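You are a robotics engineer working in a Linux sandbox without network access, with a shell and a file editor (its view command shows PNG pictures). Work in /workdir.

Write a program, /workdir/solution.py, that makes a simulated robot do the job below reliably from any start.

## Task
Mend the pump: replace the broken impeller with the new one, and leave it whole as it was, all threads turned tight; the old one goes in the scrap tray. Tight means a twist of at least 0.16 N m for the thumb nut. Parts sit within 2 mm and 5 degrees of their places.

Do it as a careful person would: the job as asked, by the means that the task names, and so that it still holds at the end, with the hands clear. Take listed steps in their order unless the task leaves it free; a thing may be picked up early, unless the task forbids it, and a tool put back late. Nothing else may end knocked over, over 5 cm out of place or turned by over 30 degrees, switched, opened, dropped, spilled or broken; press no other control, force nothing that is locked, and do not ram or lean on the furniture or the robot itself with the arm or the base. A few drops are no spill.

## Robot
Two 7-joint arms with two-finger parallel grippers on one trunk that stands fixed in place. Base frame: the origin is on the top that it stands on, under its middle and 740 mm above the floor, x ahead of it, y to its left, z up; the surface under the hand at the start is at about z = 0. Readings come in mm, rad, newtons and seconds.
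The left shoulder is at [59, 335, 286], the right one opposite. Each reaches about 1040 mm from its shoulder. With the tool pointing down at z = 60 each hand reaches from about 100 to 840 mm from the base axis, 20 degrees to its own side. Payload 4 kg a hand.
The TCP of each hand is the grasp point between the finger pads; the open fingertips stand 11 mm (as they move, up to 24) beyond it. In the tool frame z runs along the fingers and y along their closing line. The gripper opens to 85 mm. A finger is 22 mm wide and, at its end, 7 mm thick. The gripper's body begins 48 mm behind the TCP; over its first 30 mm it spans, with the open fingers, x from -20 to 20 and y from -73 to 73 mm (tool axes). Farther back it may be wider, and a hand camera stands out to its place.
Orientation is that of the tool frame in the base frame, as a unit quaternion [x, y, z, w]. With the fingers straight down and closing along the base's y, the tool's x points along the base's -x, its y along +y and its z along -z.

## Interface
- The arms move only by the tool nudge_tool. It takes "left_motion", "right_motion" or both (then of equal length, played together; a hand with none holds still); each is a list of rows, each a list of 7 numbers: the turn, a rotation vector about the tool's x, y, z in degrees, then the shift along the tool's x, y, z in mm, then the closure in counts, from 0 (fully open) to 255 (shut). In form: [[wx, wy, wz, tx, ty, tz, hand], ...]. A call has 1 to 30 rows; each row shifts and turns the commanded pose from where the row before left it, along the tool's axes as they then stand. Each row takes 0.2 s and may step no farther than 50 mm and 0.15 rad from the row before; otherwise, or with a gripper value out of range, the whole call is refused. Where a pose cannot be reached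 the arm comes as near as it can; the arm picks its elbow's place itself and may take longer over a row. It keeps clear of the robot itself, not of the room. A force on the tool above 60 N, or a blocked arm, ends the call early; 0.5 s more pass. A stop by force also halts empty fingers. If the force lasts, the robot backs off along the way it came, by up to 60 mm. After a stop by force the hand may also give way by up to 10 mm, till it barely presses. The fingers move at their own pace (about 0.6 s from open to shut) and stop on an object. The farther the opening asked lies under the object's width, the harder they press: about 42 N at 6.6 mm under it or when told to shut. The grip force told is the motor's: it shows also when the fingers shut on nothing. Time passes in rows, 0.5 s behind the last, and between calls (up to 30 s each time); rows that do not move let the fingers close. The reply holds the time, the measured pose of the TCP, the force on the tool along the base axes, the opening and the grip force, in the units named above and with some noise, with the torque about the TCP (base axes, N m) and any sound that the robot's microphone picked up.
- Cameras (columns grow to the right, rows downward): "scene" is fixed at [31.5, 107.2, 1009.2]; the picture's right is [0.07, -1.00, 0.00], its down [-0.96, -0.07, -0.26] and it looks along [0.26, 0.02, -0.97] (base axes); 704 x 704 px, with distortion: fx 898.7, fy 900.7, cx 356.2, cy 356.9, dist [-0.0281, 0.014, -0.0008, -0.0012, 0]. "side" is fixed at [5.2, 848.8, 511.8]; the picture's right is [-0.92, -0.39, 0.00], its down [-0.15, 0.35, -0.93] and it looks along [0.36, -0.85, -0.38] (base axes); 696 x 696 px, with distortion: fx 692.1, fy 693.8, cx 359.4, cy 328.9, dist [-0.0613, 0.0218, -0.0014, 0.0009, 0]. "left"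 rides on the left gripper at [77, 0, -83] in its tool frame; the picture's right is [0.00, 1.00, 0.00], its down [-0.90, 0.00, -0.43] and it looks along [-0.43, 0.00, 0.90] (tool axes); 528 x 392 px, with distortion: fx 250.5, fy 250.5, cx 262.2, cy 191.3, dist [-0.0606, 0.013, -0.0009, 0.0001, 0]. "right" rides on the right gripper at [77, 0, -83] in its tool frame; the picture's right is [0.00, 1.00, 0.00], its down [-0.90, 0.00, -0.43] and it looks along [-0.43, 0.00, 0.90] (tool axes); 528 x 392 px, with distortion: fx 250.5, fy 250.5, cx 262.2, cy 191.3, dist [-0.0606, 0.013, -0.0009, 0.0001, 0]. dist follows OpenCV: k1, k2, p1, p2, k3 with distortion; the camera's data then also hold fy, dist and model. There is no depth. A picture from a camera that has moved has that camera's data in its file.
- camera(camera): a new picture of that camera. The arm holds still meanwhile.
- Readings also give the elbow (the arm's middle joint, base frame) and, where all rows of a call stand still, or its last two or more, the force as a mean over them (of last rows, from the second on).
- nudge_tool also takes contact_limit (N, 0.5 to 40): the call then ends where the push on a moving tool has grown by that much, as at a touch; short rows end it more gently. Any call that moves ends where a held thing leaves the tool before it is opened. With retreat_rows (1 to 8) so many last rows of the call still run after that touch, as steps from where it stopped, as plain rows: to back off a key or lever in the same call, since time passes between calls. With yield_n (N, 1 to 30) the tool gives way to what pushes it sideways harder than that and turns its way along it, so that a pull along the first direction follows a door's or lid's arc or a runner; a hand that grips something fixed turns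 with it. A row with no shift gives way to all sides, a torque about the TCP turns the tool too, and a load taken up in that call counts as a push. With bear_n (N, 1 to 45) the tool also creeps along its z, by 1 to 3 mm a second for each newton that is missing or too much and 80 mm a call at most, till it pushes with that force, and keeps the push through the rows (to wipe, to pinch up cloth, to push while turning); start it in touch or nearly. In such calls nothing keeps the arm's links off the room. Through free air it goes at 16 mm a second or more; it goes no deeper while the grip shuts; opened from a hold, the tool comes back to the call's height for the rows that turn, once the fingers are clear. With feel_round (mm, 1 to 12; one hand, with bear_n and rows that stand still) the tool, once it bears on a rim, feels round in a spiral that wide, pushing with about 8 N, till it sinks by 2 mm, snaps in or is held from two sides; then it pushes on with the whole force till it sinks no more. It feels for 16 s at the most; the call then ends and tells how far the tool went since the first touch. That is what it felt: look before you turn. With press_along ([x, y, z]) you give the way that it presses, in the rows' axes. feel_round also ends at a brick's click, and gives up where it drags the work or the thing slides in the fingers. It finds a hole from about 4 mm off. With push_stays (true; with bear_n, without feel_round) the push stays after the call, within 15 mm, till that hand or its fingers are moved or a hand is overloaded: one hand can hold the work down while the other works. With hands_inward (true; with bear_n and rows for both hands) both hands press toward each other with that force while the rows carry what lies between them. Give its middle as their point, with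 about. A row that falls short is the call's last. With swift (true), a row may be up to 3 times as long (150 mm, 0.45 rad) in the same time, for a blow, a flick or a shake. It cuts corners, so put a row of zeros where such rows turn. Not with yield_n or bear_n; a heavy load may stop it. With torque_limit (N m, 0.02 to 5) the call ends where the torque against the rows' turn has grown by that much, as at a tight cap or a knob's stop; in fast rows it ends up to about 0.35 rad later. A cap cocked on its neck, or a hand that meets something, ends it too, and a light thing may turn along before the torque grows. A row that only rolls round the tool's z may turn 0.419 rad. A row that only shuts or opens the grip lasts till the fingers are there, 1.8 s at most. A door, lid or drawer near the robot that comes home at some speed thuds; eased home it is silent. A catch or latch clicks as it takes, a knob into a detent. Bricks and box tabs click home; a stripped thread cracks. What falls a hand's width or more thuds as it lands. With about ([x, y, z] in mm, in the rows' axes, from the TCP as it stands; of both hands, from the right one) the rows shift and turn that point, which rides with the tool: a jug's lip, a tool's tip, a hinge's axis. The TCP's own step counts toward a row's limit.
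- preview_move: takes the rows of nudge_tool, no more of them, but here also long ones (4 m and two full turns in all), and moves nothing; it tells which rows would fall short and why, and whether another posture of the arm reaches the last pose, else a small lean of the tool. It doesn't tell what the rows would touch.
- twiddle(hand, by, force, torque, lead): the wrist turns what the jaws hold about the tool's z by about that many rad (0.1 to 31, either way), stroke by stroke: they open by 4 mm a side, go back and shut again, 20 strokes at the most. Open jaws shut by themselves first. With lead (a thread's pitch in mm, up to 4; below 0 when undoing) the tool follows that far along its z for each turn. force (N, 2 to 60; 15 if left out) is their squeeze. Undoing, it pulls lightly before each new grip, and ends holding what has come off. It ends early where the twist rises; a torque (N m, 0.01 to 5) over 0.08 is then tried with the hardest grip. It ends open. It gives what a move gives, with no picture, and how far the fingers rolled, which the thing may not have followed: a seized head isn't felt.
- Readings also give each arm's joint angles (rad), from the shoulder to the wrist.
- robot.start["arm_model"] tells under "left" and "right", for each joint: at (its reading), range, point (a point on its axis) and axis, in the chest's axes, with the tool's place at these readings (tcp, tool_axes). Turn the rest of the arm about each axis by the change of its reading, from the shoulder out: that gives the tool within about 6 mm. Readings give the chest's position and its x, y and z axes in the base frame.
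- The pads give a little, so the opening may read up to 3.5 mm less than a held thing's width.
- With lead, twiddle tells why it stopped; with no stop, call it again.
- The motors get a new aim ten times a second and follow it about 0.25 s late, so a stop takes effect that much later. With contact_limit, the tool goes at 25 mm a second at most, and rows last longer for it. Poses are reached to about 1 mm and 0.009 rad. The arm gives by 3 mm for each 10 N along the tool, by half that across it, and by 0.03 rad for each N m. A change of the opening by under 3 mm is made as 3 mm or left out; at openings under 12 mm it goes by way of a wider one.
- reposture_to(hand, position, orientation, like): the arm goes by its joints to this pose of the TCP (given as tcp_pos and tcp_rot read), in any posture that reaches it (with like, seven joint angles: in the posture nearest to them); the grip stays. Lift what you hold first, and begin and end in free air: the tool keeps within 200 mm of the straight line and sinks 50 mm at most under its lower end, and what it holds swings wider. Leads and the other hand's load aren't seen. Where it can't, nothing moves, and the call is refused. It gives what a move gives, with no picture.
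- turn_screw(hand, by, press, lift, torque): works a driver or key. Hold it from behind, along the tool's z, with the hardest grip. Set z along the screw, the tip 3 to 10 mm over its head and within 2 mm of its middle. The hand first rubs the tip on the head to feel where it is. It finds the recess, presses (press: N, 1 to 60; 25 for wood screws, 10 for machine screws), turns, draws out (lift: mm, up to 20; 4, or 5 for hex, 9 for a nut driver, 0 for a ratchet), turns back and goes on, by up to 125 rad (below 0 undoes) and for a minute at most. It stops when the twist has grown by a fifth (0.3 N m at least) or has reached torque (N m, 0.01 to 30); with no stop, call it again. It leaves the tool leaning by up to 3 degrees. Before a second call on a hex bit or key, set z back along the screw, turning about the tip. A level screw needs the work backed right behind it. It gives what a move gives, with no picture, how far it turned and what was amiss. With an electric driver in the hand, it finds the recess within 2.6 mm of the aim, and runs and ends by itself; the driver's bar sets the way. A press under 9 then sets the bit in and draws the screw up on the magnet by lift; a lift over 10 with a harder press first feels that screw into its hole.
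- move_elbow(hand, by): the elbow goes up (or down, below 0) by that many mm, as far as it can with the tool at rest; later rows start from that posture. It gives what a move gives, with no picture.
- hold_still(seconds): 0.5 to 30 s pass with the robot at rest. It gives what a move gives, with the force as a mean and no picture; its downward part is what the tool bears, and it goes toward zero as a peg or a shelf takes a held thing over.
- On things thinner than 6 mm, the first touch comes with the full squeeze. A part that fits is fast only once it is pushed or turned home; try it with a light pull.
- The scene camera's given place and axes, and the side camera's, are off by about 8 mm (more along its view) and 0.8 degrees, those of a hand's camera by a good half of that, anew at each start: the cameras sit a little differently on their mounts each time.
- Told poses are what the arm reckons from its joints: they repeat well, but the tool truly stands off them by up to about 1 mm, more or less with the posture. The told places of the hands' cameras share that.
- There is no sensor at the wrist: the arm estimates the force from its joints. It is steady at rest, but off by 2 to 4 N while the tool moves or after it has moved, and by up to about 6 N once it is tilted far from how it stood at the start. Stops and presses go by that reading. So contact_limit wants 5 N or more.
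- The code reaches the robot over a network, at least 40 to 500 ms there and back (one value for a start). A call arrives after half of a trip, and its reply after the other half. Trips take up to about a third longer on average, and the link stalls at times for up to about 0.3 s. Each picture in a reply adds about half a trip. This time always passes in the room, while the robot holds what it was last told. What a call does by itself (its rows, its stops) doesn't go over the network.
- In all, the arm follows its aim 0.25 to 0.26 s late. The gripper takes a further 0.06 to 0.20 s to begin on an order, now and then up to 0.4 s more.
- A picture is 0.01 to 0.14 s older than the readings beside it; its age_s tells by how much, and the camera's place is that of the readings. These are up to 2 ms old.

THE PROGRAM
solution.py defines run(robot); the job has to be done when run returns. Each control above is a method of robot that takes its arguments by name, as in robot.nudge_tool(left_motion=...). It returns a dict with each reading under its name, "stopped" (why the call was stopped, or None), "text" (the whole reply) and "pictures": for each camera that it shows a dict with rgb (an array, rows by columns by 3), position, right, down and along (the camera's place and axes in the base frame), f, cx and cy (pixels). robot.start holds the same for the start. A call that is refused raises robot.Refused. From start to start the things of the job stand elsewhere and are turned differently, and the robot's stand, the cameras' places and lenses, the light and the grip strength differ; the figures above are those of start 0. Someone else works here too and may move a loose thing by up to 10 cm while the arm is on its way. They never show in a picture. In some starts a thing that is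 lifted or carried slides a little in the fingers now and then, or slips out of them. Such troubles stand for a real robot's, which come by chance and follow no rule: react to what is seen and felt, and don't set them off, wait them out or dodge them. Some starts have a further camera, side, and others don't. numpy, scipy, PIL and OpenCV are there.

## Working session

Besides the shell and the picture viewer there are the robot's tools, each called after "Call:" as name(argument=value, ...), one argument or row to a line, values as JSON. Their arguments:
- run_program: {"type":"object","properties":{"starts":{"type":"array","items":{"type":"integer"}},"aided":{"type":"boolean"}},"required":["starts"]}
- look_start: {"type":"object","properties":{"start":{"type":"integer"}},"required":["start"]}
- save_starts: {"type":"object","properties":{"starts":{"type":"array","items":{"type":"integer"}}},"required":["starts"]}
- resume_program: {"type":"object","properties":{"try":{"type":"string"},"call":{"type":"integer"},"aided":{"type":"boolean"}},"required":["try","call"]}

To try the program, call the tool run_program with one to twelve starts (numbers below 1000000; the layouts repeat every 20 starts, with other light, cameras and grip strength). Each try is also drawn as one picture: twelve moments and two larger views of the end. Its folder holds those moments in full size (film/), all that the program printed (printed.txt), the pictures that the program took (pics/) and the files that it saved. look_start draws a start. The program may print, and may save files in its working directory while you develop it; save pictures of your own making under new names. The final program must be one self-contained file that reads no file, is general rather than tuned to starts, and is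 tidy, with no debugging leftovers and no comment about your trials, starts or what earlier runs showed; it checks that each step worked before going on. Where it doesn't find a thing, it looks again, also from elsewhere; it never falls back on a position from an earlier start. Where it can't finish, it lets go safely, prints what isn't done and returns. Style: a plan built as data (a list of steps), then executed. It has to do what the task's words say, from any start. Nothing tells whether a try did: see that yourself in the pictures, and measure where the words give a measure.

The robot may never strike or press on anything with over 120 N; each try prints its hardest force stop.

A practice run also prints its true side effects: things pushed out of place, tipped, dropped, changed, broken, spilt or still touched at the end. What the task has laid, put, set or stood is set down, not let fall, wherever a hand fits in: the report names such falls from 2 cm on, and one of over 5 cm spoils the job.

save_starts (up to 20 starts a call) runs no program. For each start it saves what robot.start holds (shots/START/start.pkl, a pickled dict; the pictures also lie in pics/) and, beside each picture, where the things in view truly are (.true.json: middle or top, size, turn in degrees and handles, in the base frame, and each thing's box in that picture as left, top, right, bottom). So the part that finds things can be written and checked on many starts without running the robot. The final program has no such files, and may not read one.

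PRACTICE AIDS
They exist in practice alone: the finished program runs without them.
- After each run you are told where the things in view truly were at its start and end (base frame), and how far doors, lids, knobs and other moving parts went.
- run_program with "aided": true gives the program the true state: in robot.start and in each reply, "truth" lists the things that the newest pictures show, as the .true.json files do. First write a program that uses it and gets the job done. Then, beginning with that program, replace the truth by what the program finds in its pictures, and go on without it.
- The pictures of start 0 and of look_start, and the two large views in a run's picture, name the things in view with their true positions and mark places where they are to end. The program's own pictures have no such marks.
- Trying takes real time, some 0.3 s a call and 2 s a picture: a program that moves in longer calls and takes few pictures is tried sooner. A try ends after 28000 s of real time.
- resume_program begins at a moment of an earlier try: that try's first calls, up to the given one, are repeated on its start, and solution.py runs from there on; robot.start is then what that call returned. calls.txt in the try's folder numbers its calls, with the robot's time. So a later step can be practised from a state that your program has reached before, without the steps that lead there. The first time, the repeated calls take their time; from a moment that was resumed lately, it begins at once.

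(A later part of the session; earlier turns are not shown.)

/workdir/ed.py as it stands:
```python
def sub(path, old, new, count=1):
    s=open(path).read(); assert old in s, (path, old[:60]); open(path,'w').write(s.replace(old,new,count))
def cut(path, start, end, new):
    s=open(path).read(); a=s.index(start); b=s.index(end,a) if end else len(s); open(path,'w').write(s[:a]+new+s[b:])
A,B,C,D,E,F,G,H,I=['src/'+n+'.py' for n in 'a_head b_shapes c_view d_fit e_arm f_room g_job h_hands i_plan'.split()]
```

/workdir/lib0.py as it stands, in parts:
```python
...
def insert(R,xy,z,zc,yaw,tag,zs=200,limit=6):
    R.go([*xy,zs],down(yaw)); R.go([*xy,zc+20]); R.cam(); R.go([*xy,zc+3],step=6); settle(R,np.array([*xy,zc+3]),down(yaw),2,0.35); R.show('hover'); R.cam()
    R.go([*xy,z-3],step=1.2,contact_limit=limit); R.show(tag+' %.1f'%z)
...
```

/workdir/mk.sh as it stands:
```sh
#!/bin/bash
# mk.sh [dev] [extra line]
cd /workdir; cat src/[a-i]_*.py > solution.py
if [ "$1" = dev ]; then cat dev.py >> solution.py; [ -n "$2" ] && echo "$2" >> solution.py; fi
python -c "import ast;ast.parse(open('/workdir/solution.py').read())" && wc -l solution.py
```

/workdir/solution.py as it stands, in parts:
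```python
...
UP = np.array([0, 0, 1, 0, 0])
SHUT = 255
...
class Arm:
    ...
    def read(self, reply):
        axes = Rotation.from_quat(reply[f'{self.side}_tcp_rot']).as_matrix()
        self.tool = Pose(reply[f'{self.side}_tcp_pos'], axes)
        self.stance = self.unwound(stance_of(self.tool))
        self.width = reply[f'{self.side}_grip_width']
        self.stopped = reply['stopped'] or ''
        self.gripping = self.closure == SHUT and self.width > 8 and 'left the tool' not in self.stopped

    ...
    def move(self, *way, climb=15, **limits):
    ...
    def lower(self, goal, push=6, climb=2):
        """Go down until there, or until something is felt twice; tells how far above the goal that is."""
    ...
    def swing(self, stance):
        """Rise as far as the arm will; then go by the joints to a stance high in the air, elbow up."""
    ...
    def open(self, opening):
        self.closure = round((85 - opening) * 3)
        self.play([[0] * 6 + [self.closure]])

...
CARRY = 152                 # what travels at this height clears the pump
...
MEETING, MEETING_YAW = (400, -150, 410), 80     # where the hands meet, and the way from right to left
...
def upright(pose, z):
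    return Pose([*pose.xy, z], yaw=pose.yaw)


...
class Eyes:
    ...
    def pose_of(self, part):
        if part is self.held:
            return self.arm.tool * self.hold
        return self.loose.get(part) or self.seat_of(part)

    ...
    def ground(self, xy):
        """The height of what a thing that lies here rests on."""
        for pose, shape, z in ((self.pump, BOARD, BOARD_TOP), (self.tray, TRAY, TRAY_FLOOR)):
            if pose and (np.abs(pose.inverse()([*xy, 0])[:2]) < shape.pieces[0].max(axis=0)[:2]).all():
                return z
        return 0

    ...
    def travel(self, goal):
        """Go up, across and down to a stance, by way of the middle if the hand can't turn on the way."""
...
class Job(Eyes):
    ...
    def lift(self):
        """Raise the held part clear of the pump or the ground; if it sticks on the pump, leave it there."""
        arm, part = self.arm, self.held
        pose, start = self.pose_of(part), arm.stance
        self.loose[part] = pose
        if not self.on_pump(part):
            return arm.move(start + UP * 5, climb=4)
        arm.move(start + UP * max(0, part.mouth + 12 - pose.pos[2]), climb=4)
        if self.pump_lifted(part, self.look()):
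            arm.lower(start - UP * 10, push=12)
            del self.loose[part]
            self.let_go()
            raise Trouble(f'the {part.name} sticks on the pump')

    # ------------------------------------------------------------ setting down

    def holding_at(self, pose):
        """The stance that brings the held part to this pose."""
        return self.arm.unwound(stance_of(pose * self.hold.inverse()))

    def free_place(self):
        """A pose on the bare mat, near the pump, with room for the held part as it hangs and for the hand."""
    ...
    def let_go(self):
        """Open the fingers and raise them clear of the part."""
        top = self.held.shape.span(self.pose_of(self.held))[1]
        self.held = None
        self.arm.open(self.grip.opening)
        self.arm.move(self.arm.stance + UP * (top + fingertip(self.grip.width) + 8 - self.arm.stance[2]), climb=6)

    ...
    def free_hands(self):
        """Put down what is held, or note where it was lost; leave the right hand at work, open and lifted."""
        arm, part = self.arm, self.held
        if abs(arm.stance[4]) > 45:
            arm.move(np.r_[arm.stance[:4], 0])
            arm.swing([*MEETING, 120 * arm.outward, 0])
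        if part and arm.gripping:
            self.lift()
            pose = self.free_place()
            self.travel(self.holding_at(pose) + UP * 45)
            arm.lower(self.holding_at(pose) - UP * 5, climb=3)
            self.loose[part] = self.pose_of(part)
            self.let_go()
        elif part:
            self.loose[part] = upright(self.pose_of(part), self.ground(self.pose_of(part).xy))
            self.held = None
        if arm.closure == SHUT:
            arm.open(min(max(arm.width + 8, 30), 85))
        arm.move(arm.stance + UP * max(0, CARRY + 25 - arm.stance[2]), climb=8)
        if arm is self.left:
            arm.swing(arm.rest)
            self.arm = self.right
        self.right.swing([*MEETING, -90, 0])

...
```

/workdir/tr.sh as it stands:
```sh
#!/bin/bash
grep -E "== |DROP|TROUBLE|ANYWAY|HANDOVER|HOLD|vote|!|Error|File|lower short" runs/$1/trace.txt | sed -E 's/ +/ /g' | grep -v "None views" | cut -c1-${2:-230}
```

```bash
cd /workdir; ./tr.sh 039_start116 215 | sed -E 's/ q=.*//; s/hand out of reach, approached as far as the arm can//' | grep -v "vote\|lower short"
```

```text
 717.3 #0 == take off the lock cap
 721.3 #1 == thumb nut 1
 736.5 #12 HOLD thumb nut 1 hold=[ 0.2 -0.5 32.8] w=23.5 ff=31.8 stance=[180.8 -69.7 32.8 -59.9 0.1]
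 760.8 #23 HANDOVER right back: L [ 407.8 -102.2 411.2 260.5 89.6] w=14.5
 808.6 #39 DROP thumb nut 1 flipped at [179.8 -70.6]
 808.6 #39 ** TROUBLE dropped [_flip]
 808.6 #39 == put things right
 835.4 #52 ANYWAY thumb nut place=[180. -70. 8.] s=0.94 n=208 at=[178.7 -70.8 20.3] tilt=180 yaw=-179 low=-0.4 TRUE [([179.0, -71.0, 11.0], 180), ([301.0, 70.0, 11.0], 0), ([181.0, -20.0, 11.0], 0)]
 854.0 #61 HOLD thumb nut 1 hold=[-0.1 -0.7 16.7] w=14.5 ff=31.6 stance=[178.5 -70.9 37. -73.7 -0.2]
 878.2 #73 HANDOVER right back: L [ 407.8 -102.3 409.6 259. 89.7] w=23.9
 950.0 #99 ANYWAY thumb nut place=[160. -70. 14.] s=0.88 n=182 at=[160.3 -68.4 0.6] tilt=4 yaw=-93 low=0.1 TRUE [([160.0, -69.0, 11.0], 0), ([301.0, 70.0, 11.0], 0), ([181.0, -20.0, 11.0], 0)]
 950.0 #99 == thumb nut 1
 950.0 #99 == coin trap
 971.1 #110 HOLD coin trap hold=[-0.3 -0.7 40.9] w=58.0 ff=32.0 stance=[139.1 160.1 40.9 -60.2 0. ]
 998.4 #124 HANDOVER right back: L [ 406.4 -111.2 409.7 259.7 89.9] w=57.5
 1045.0 #140 DROP coin trap flipped at [430.3 -30.2]
 1045.0 #140 ** TROUBLE dropped [_flip]
 1045.0 #140 == put things right
 1074.4 #155 ANYWAY coin trap place=[430. -30. 56.] s=0.86 n=289 at=[429.6 -30.6 39.4] tilt=179 yaw=-29 low=0.3 TRUE [([430.0, -30.0, 20.0], 180)]
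 1088.9 #161 HOLD coin trap hold=[ 0.3 -0.4 -1. ] w=57.5 ff=31.3 stance=[428.8 -30.6 38.3 -29.5 0.1]
 1117.0 #175 HANDOVER right back: L [ 406.9 -110.2 410.7 259.4 89.7] w=58.0
 1193.7 #203 ANYWAY coin trap place=[430. -30. 14.] s=0.94 n=521 at=[427.9 -31. 1.2] tilt=0 yaw=-39 low=1.0 TRUE [([429.0, -31.0, 20.0], 0)]
 1193.7 #203 == coin trap
 1193.7 #203 == new impeller
 1214.3 #216 HOLD new impeller hold=[ 0.8 -0.6 28.4] w=46.0 ff=31.6 stance=[ 316.1 -233.1 28.4 -121.4 0.1]
 1240.8 #230 HANDOVER right back: L [ 408. -107.2 409.7 259.7 89.4] w=46.0
 1288.3 #246 DROP new impeller flipped at [ 330. -190.2]
 1288.3 #246 ** TROUBLE dropped [_flip]
 1288.3 #246 == put things right
 1313.9 #259 ANYWAY new impeller place=[ 330. -190. 8.] s=0.96 n=369 at=[ 329.3 -190.1 15.3] tilt=179 yaw=120 low=0.2 TRUE [([330.0, -190.0, 8.0], 180)]
 1334.7 #269 HOLD new impeller hold=[ 0.1 -0.9 17.7] w=44.7 ff=31.5 stance=[ 330.2 -193.1 32.7 -75.6 -10.1]
 1360.4 #281 HANDOVER right back: L [ 407.7 -104.9 413.3 259.2 89.8] w=44.7
 1432.1 #307 ANYWAY new impeller place=[ 330. -190. 8.] s=0.98 n=382 at=[ 330. -190.6 -0.1] tilt=0 yaw=16 low=-0.1 TRUE [([330.0, -190.0, 8.0], 0)]
 1432.1 #307 == new impeller
 1432.1 #307 == lock cap
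 1453.3 #317 !nudge_tool ['heard: pop'] None rolled=None p=[308.4 -57.9 125. ] w=16.0
 1453.3 #318 HOLD lock cap hold=[-0.6 -0.7 31.5] w=16.0 ff=32.1 stance=[308.4 -57.9 125. -99.3 -0.1]
 1462.4 #324 !nudge_tool ['heard: thud'] stopped in row 7 (right hand): the held thing left the tool; the commanded pose is now the measured one rolled=None p=[ 399.3 -149.6 409.8] w=0.0
 1462.4 #324 ** TROUBLE the fingers are empty [play < move < hand_over < _flip]
 1462.4 #324 == put things right
 1464.5 #325 ** TROUBLE the fingers are empty [play < move < free_hands < recover]
 1464.5 #325 == put things right
 1487.1 #339 ANYWAY lock cap place=[ 360. -370. 128.] s=0.10 n=17 at=[ 363.5 -368.6 134.2] tilt=132 yaw=-90 low=120.5 TRUE [([458.0, 61.0, 7.0], 180)]
 1504.4 #348 ANYWAY lock cap place=[450. 45. 32.] s=0.00 n=0 at=[456. 26.5 32. ] tilt=90 yaw=90 low=24.1 TRUE [([458.0, 61.0, 7.0], 180)]
 1523.1 #356 ANYWAY lock cap place=[430. 20. 74.] s=0.23 n=35 at=[446. 15.8 92.1] tilt=134 yaw=-30 low=78.3 TRUE [([458.0, 61.0, 7.0], 180)]
 1543.8 #365 ANYWAY lock cap place=[410. -5. 116.] s=0.11 n=17 at=[417.7 1.5 129.1] tilt=130 yaw=-180 low=115.6 TRUE [([458.0, 61.0, 7.0], 180)]
 1563.3 #373 ANYWAY lock cap place=[385. 30. 128.] s=0.10 n=17 at=[379.8 25.5 131. ] tilt=135 yaw=-120 low=117.2 TRUE [([458.0, 61.0, 7.0], 180)]
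 1585.8 #382 ANYWAY lock cap place=[430. 75. 104.] s=0.17 n=26 at=[426.9 80. 103.4] tilt=125 yaw=163 low=90.3 TRUE [([458.0, 61.0, 7.0], 180)]
 1592.2 #384 ** TROUBLE the lock cap is not to be seen [locate < stand_up < recover]
 1592.2 #384 == put things right
 1616.9 #397 ANYWAY lock cap place=[ 365. -375. 122.] s=0.10 n=12 at=[ 374.9 -357.6 119.4] tilt=97 yaw=60 low=110.2 TRUE [([458.0, 61.0, 7.0], 180)]
 1632.4 #406 ANYWAY lock cap place=[450. 50. 26.] s=0.00 n=0 at=[466.7 20.1 20.5] tilt=45 yaw=120 low=14.9 TRUE [([458.0, 61.0, 7.0], 180)]
 1648.1 #414 ANYWAY lock cap place=[415. 0. 110.] s=0.10 n=16 at=[418.5 5.2 126.3] tilt=135 yaw=90 low=112.4 TRUE [([458.0, 61.0, 7.0], 180)]
 1670.2 #423 ANYWAY lock cap place=[440. 20. 74.] s=0.17 n=25 at=[453.7 25.3 84.7] tilt=140 yaw=120 low=70.6 TRUE [([458.0, 61.0, 7.0], 180)]
 1687.9 #431 ANYWAY lock cap place=[400. 35. 104.] s=0.12 n=19 at=[390. 46.2 111.8] tilt=139 yaw=120 low=97.7 TRUE [([458.0, 61.0, 7.0], 180)]
 1708.3 #440 ANYWAY lock cap place=[425. 75. 122.] s=0.16 n=24 at=[428.6 70.9 111.7] tilt=129 yaw=-89 low=98.3 TRUE [([458.0, 61.0, 7.0], 180)]
 1714.6 #442 ** TROUBLE the lock cap is not to be seen [locate < stand_up < recover]
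 1714.6 #442 == lock cap
 1714.6 #442 == clamp ring
 1732.1 #455 HOLD clamp ring hold=[ 0.7 -0.3 31.2] w=40.3 ff=32.2 stance=[410.5 80.3 31.4 -60. -0.1]
 1761.7 #469 HANDOVER right back: L [ 407.3 -109.2 409.7 259.9 89.8] w=73.3
 1807.9 #485 DROP clamp ring flipped at [399.8 90. ]
 1807.9 #485 ** TROUBLE dropped [_flip]
 1807.9 #485 == put things right
 1834.8 #498 ANYWAY clamp ring place=[390. 90. 8.] s=0.97 n=901 at=[397.8 92.7 16.1] tilt=180 yaw=120 low=1.3 TRUE [([404.0, 103.0, 8.0], 180)]
 1855.1 #507 HOLD clamp ring hold=[ 6.8 -0.8 8.3] w=73.3 ff=31.7 stance=[401.5 87.1 24.5 -59.9 -0.4]
 1880.8 #519 HANDOVER right back: L [ 406.7 -110.9 416.5 260.1 89.9] w=40.3
 1952.0 #545 ANYWAY clamp ring place=[390. 80. 8.] s=1.00 n=928 at=[399.5 80.2 0.3] tilt=0 yaw=-1 low=1.7 TRUE [([388.0, 81.0, 8.0], 0)]
 1952.0 #545 == clamp ring
 1952.0 #545 == housing
 1974.5 #557 HOLD housing hold=[-0.1 -0.4 67.9] w=34.0 ff=32.0 stance=[240. 120.3 67.9 -60.4 0. ]
 2001.3 #571 HANDOVER right back: L [ 406.9 -106.2 410.8 259.4 89.7] w=74.3
 2050.6 #591 DROP housing flipped at [239.9 129.5]
 2050.6 #591 ** TROUBLE dropped [_flip]
 2050.6 #591 == put things right
 2075.2 #604 ANYWAY pump housing place=[235. 125. 50.] s=0.99 n=541 at=[239.8 129.1 59.4] tilt=180 yaw=-93 low=-1.3 TRUE [([239.0, 113.0, 31.0], 180)]
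 2096.6 #610 HOLD housing hold=[ -0.3 -0.4 -23.3] w=74.8 ff=31.6 stance=[ 239.7 129.4 36.4 -123.4 0.1]
 2124.0 #623 HANDOVER right back: L [ 407.8 -105.9 409.6 260.1 89.4] w=34.0
 2193.6 #649 ANYWAY pump housing place=[240. 130. 8.] s=1.00 n=775 at=[240.2 128.9 0.3] tilt=0 yaw=-95 low=0.1 TRUE [([239.0, 113.0, 31.0], 0)]
 2193.6 #649 == housing
```

View /workdir/runs/039_start116/film.png

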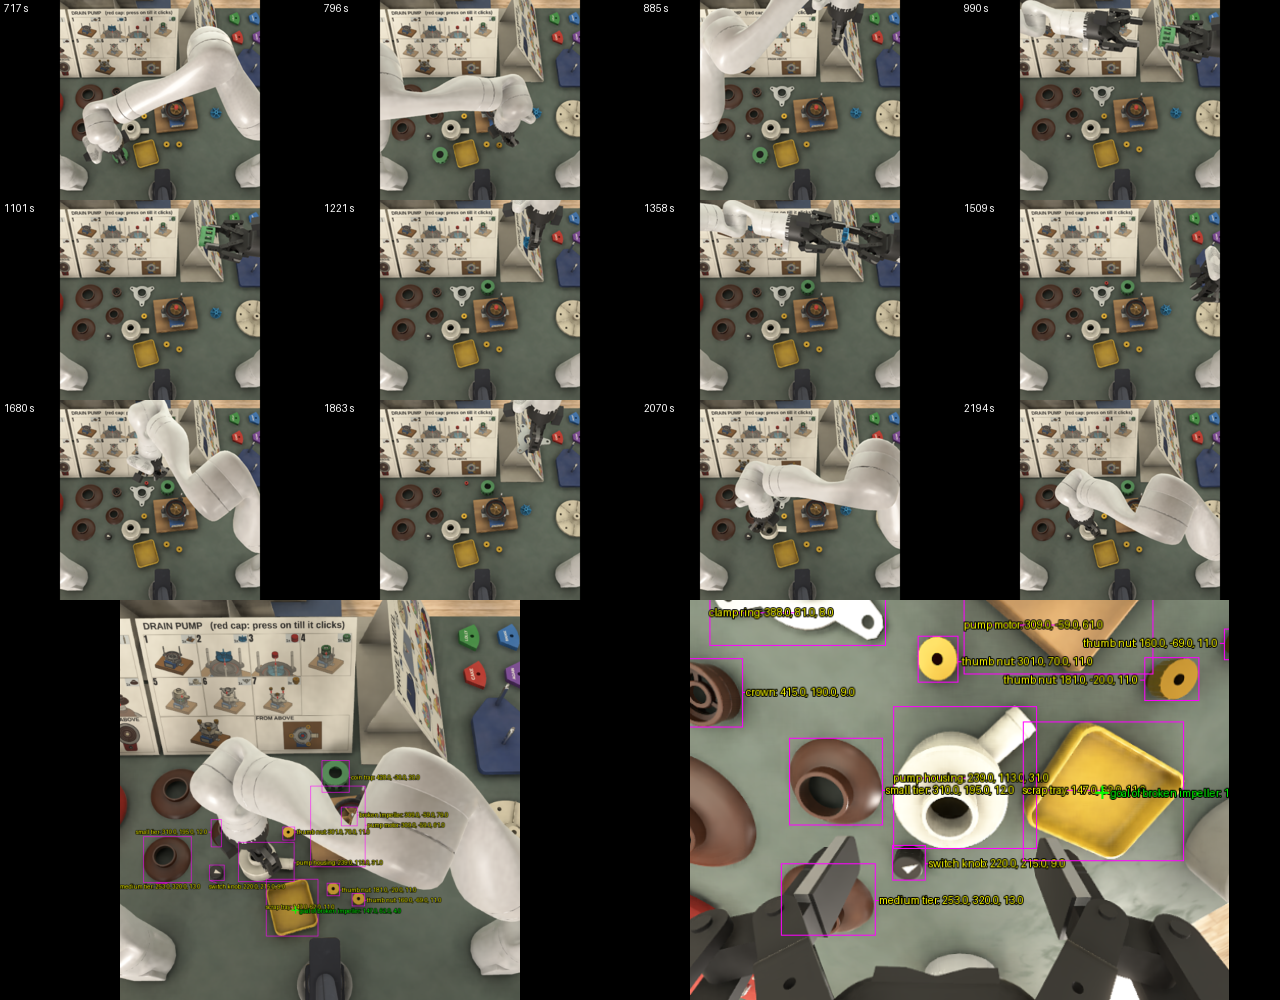

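```bash
cd /workdir; cat > /tmp/p3.py <<'E'
import sys; sys.path.insert(0,'/workdir')
from ed import *
cut(H, "        arm, part = self.arm, self.held\n        if abs(arm.stance[4]) > 45:", "        arm.move(arm.stance + UP * max(0, CARRY + 25 - arm.stance[2]), climb=8)", '''        arm, part = self.arm, self.held
        if part and not arm.gripping:
            self.loose[part] = upright(self.pose_of(part), self.ground(self.pose_of(part).xy))
            self.held = None
        if arm.closure == SHUT and not self.held:
            arm.open(min(max(arm.width + 8, 30), 85))
        if abs(arm.stance[4]) > 45:
            arm.move(np.r_[arm.stance[:4], 0])
            arm.swing([*MEETING, 120 * arm.outward, 0])
        if self.held:
            self.lift()
            pose = self.free_place()
            self.travel(self.holding_at(pose) + UP * 45)
            arm.lower(self.holding_at(pose) - UP * 5, climb=3)
            self.loose[part] = self.pose_of(part)
            self.let_go()
''')
E
python /tmp/p3.py && ./mk.sh && python - <<'E'
import ast,collections,re
s=open('/workdir/solution.py').read(); t=ast.parse(s)
words=collections.Counter(re.findall(r'[A-Za-z_]\w*',s))
defs=[n.name for n in ast.walk(t) if isinstance(n,(ast.FunctionDef,ast.ClassDef))]+[n.id for n in ast.walk(t) if isinstance(n,ast.Name) and isinstance(n.ctx,ast.Store)]+[a.asname or a.name for n in ast.walk(t) if isinstance(n,(ast.Import,ast.ImportFrom)) for a in n.names]+[n.attr for n in ast.walk(t) if isinstance(n,ast.Attribute) and isinstance(n.ctx,ast.Store)]
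print('once:',sorted({d for d in defs if words[d]<2}))
for f in ast.walk(t):
    if isinstance(f,ast.FunctionDef):
        st={n.id for n in ast.walk(f) if isinstance(n,ast.Name) and isinstance(n.ctx,ast.Store)}|{a.arg for a in f.args.args}
        ld={n.id for n in ast.walk(f) if isinstance(n,ast.Name) and isinstance(n.ctx,ast.Load)}
        if st-ld-{'_','self'}: print(f.name, st-ld-{'_'})
print([ (i+1,len(l)) for i,l in enumerate(s.split('\n')) if len(l)>120])
exec(compile(s,'s','exec'),{'__name__':'__main__'}); print('loads')
E
sed -n '/def free_hands/,/def give_up/p' solution.py; rm -rf /tmp/src_040; cp -r src /tmp/src_040
```

```text
1568 solution.py
once: ['__call__', '__mul__']
[]
loads
    def free_hands(self):
        """Put down what is held, or note where it was lost; leave the right hand at work, open and lifted."""
        arm, part = self.arm, self.held
        if part and not arm.gripping:
            self.loose[part] = upright(self.pose_of(part), self.ground(self.pose_of(part).xy))
            self.held = None
        if arm.closure == SHUT and not self.held:
            arm.open(min(max(arm.width + 8, 30), 85))
        if abs(arm.stance[4]) > 45:
            arm.move(np.r_[arm.stance[:4], 0])
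            arm.swing([*MEETING, 120 * arm.outward, 0])
        if self.held:
            self.lift()
            pose = self.free_place()
            self.travel(self.holding_at(pose) + UP * 45)
            arm.lower(self.holding_at(pose) - UP * 5, climb=3)
            self.loose[part] = self.pose_of(part)
            self.let_go()
        arm.move(arm.stance + UP * max(0, CARRY + 25 - arm.stance[2]), climb=8)
        if arm is self.left:
            arm.swing(arm.rest)
            self.arm = self.right
        self.right.swing([*MEETING, -90, 0])

    def give_up(self):
```

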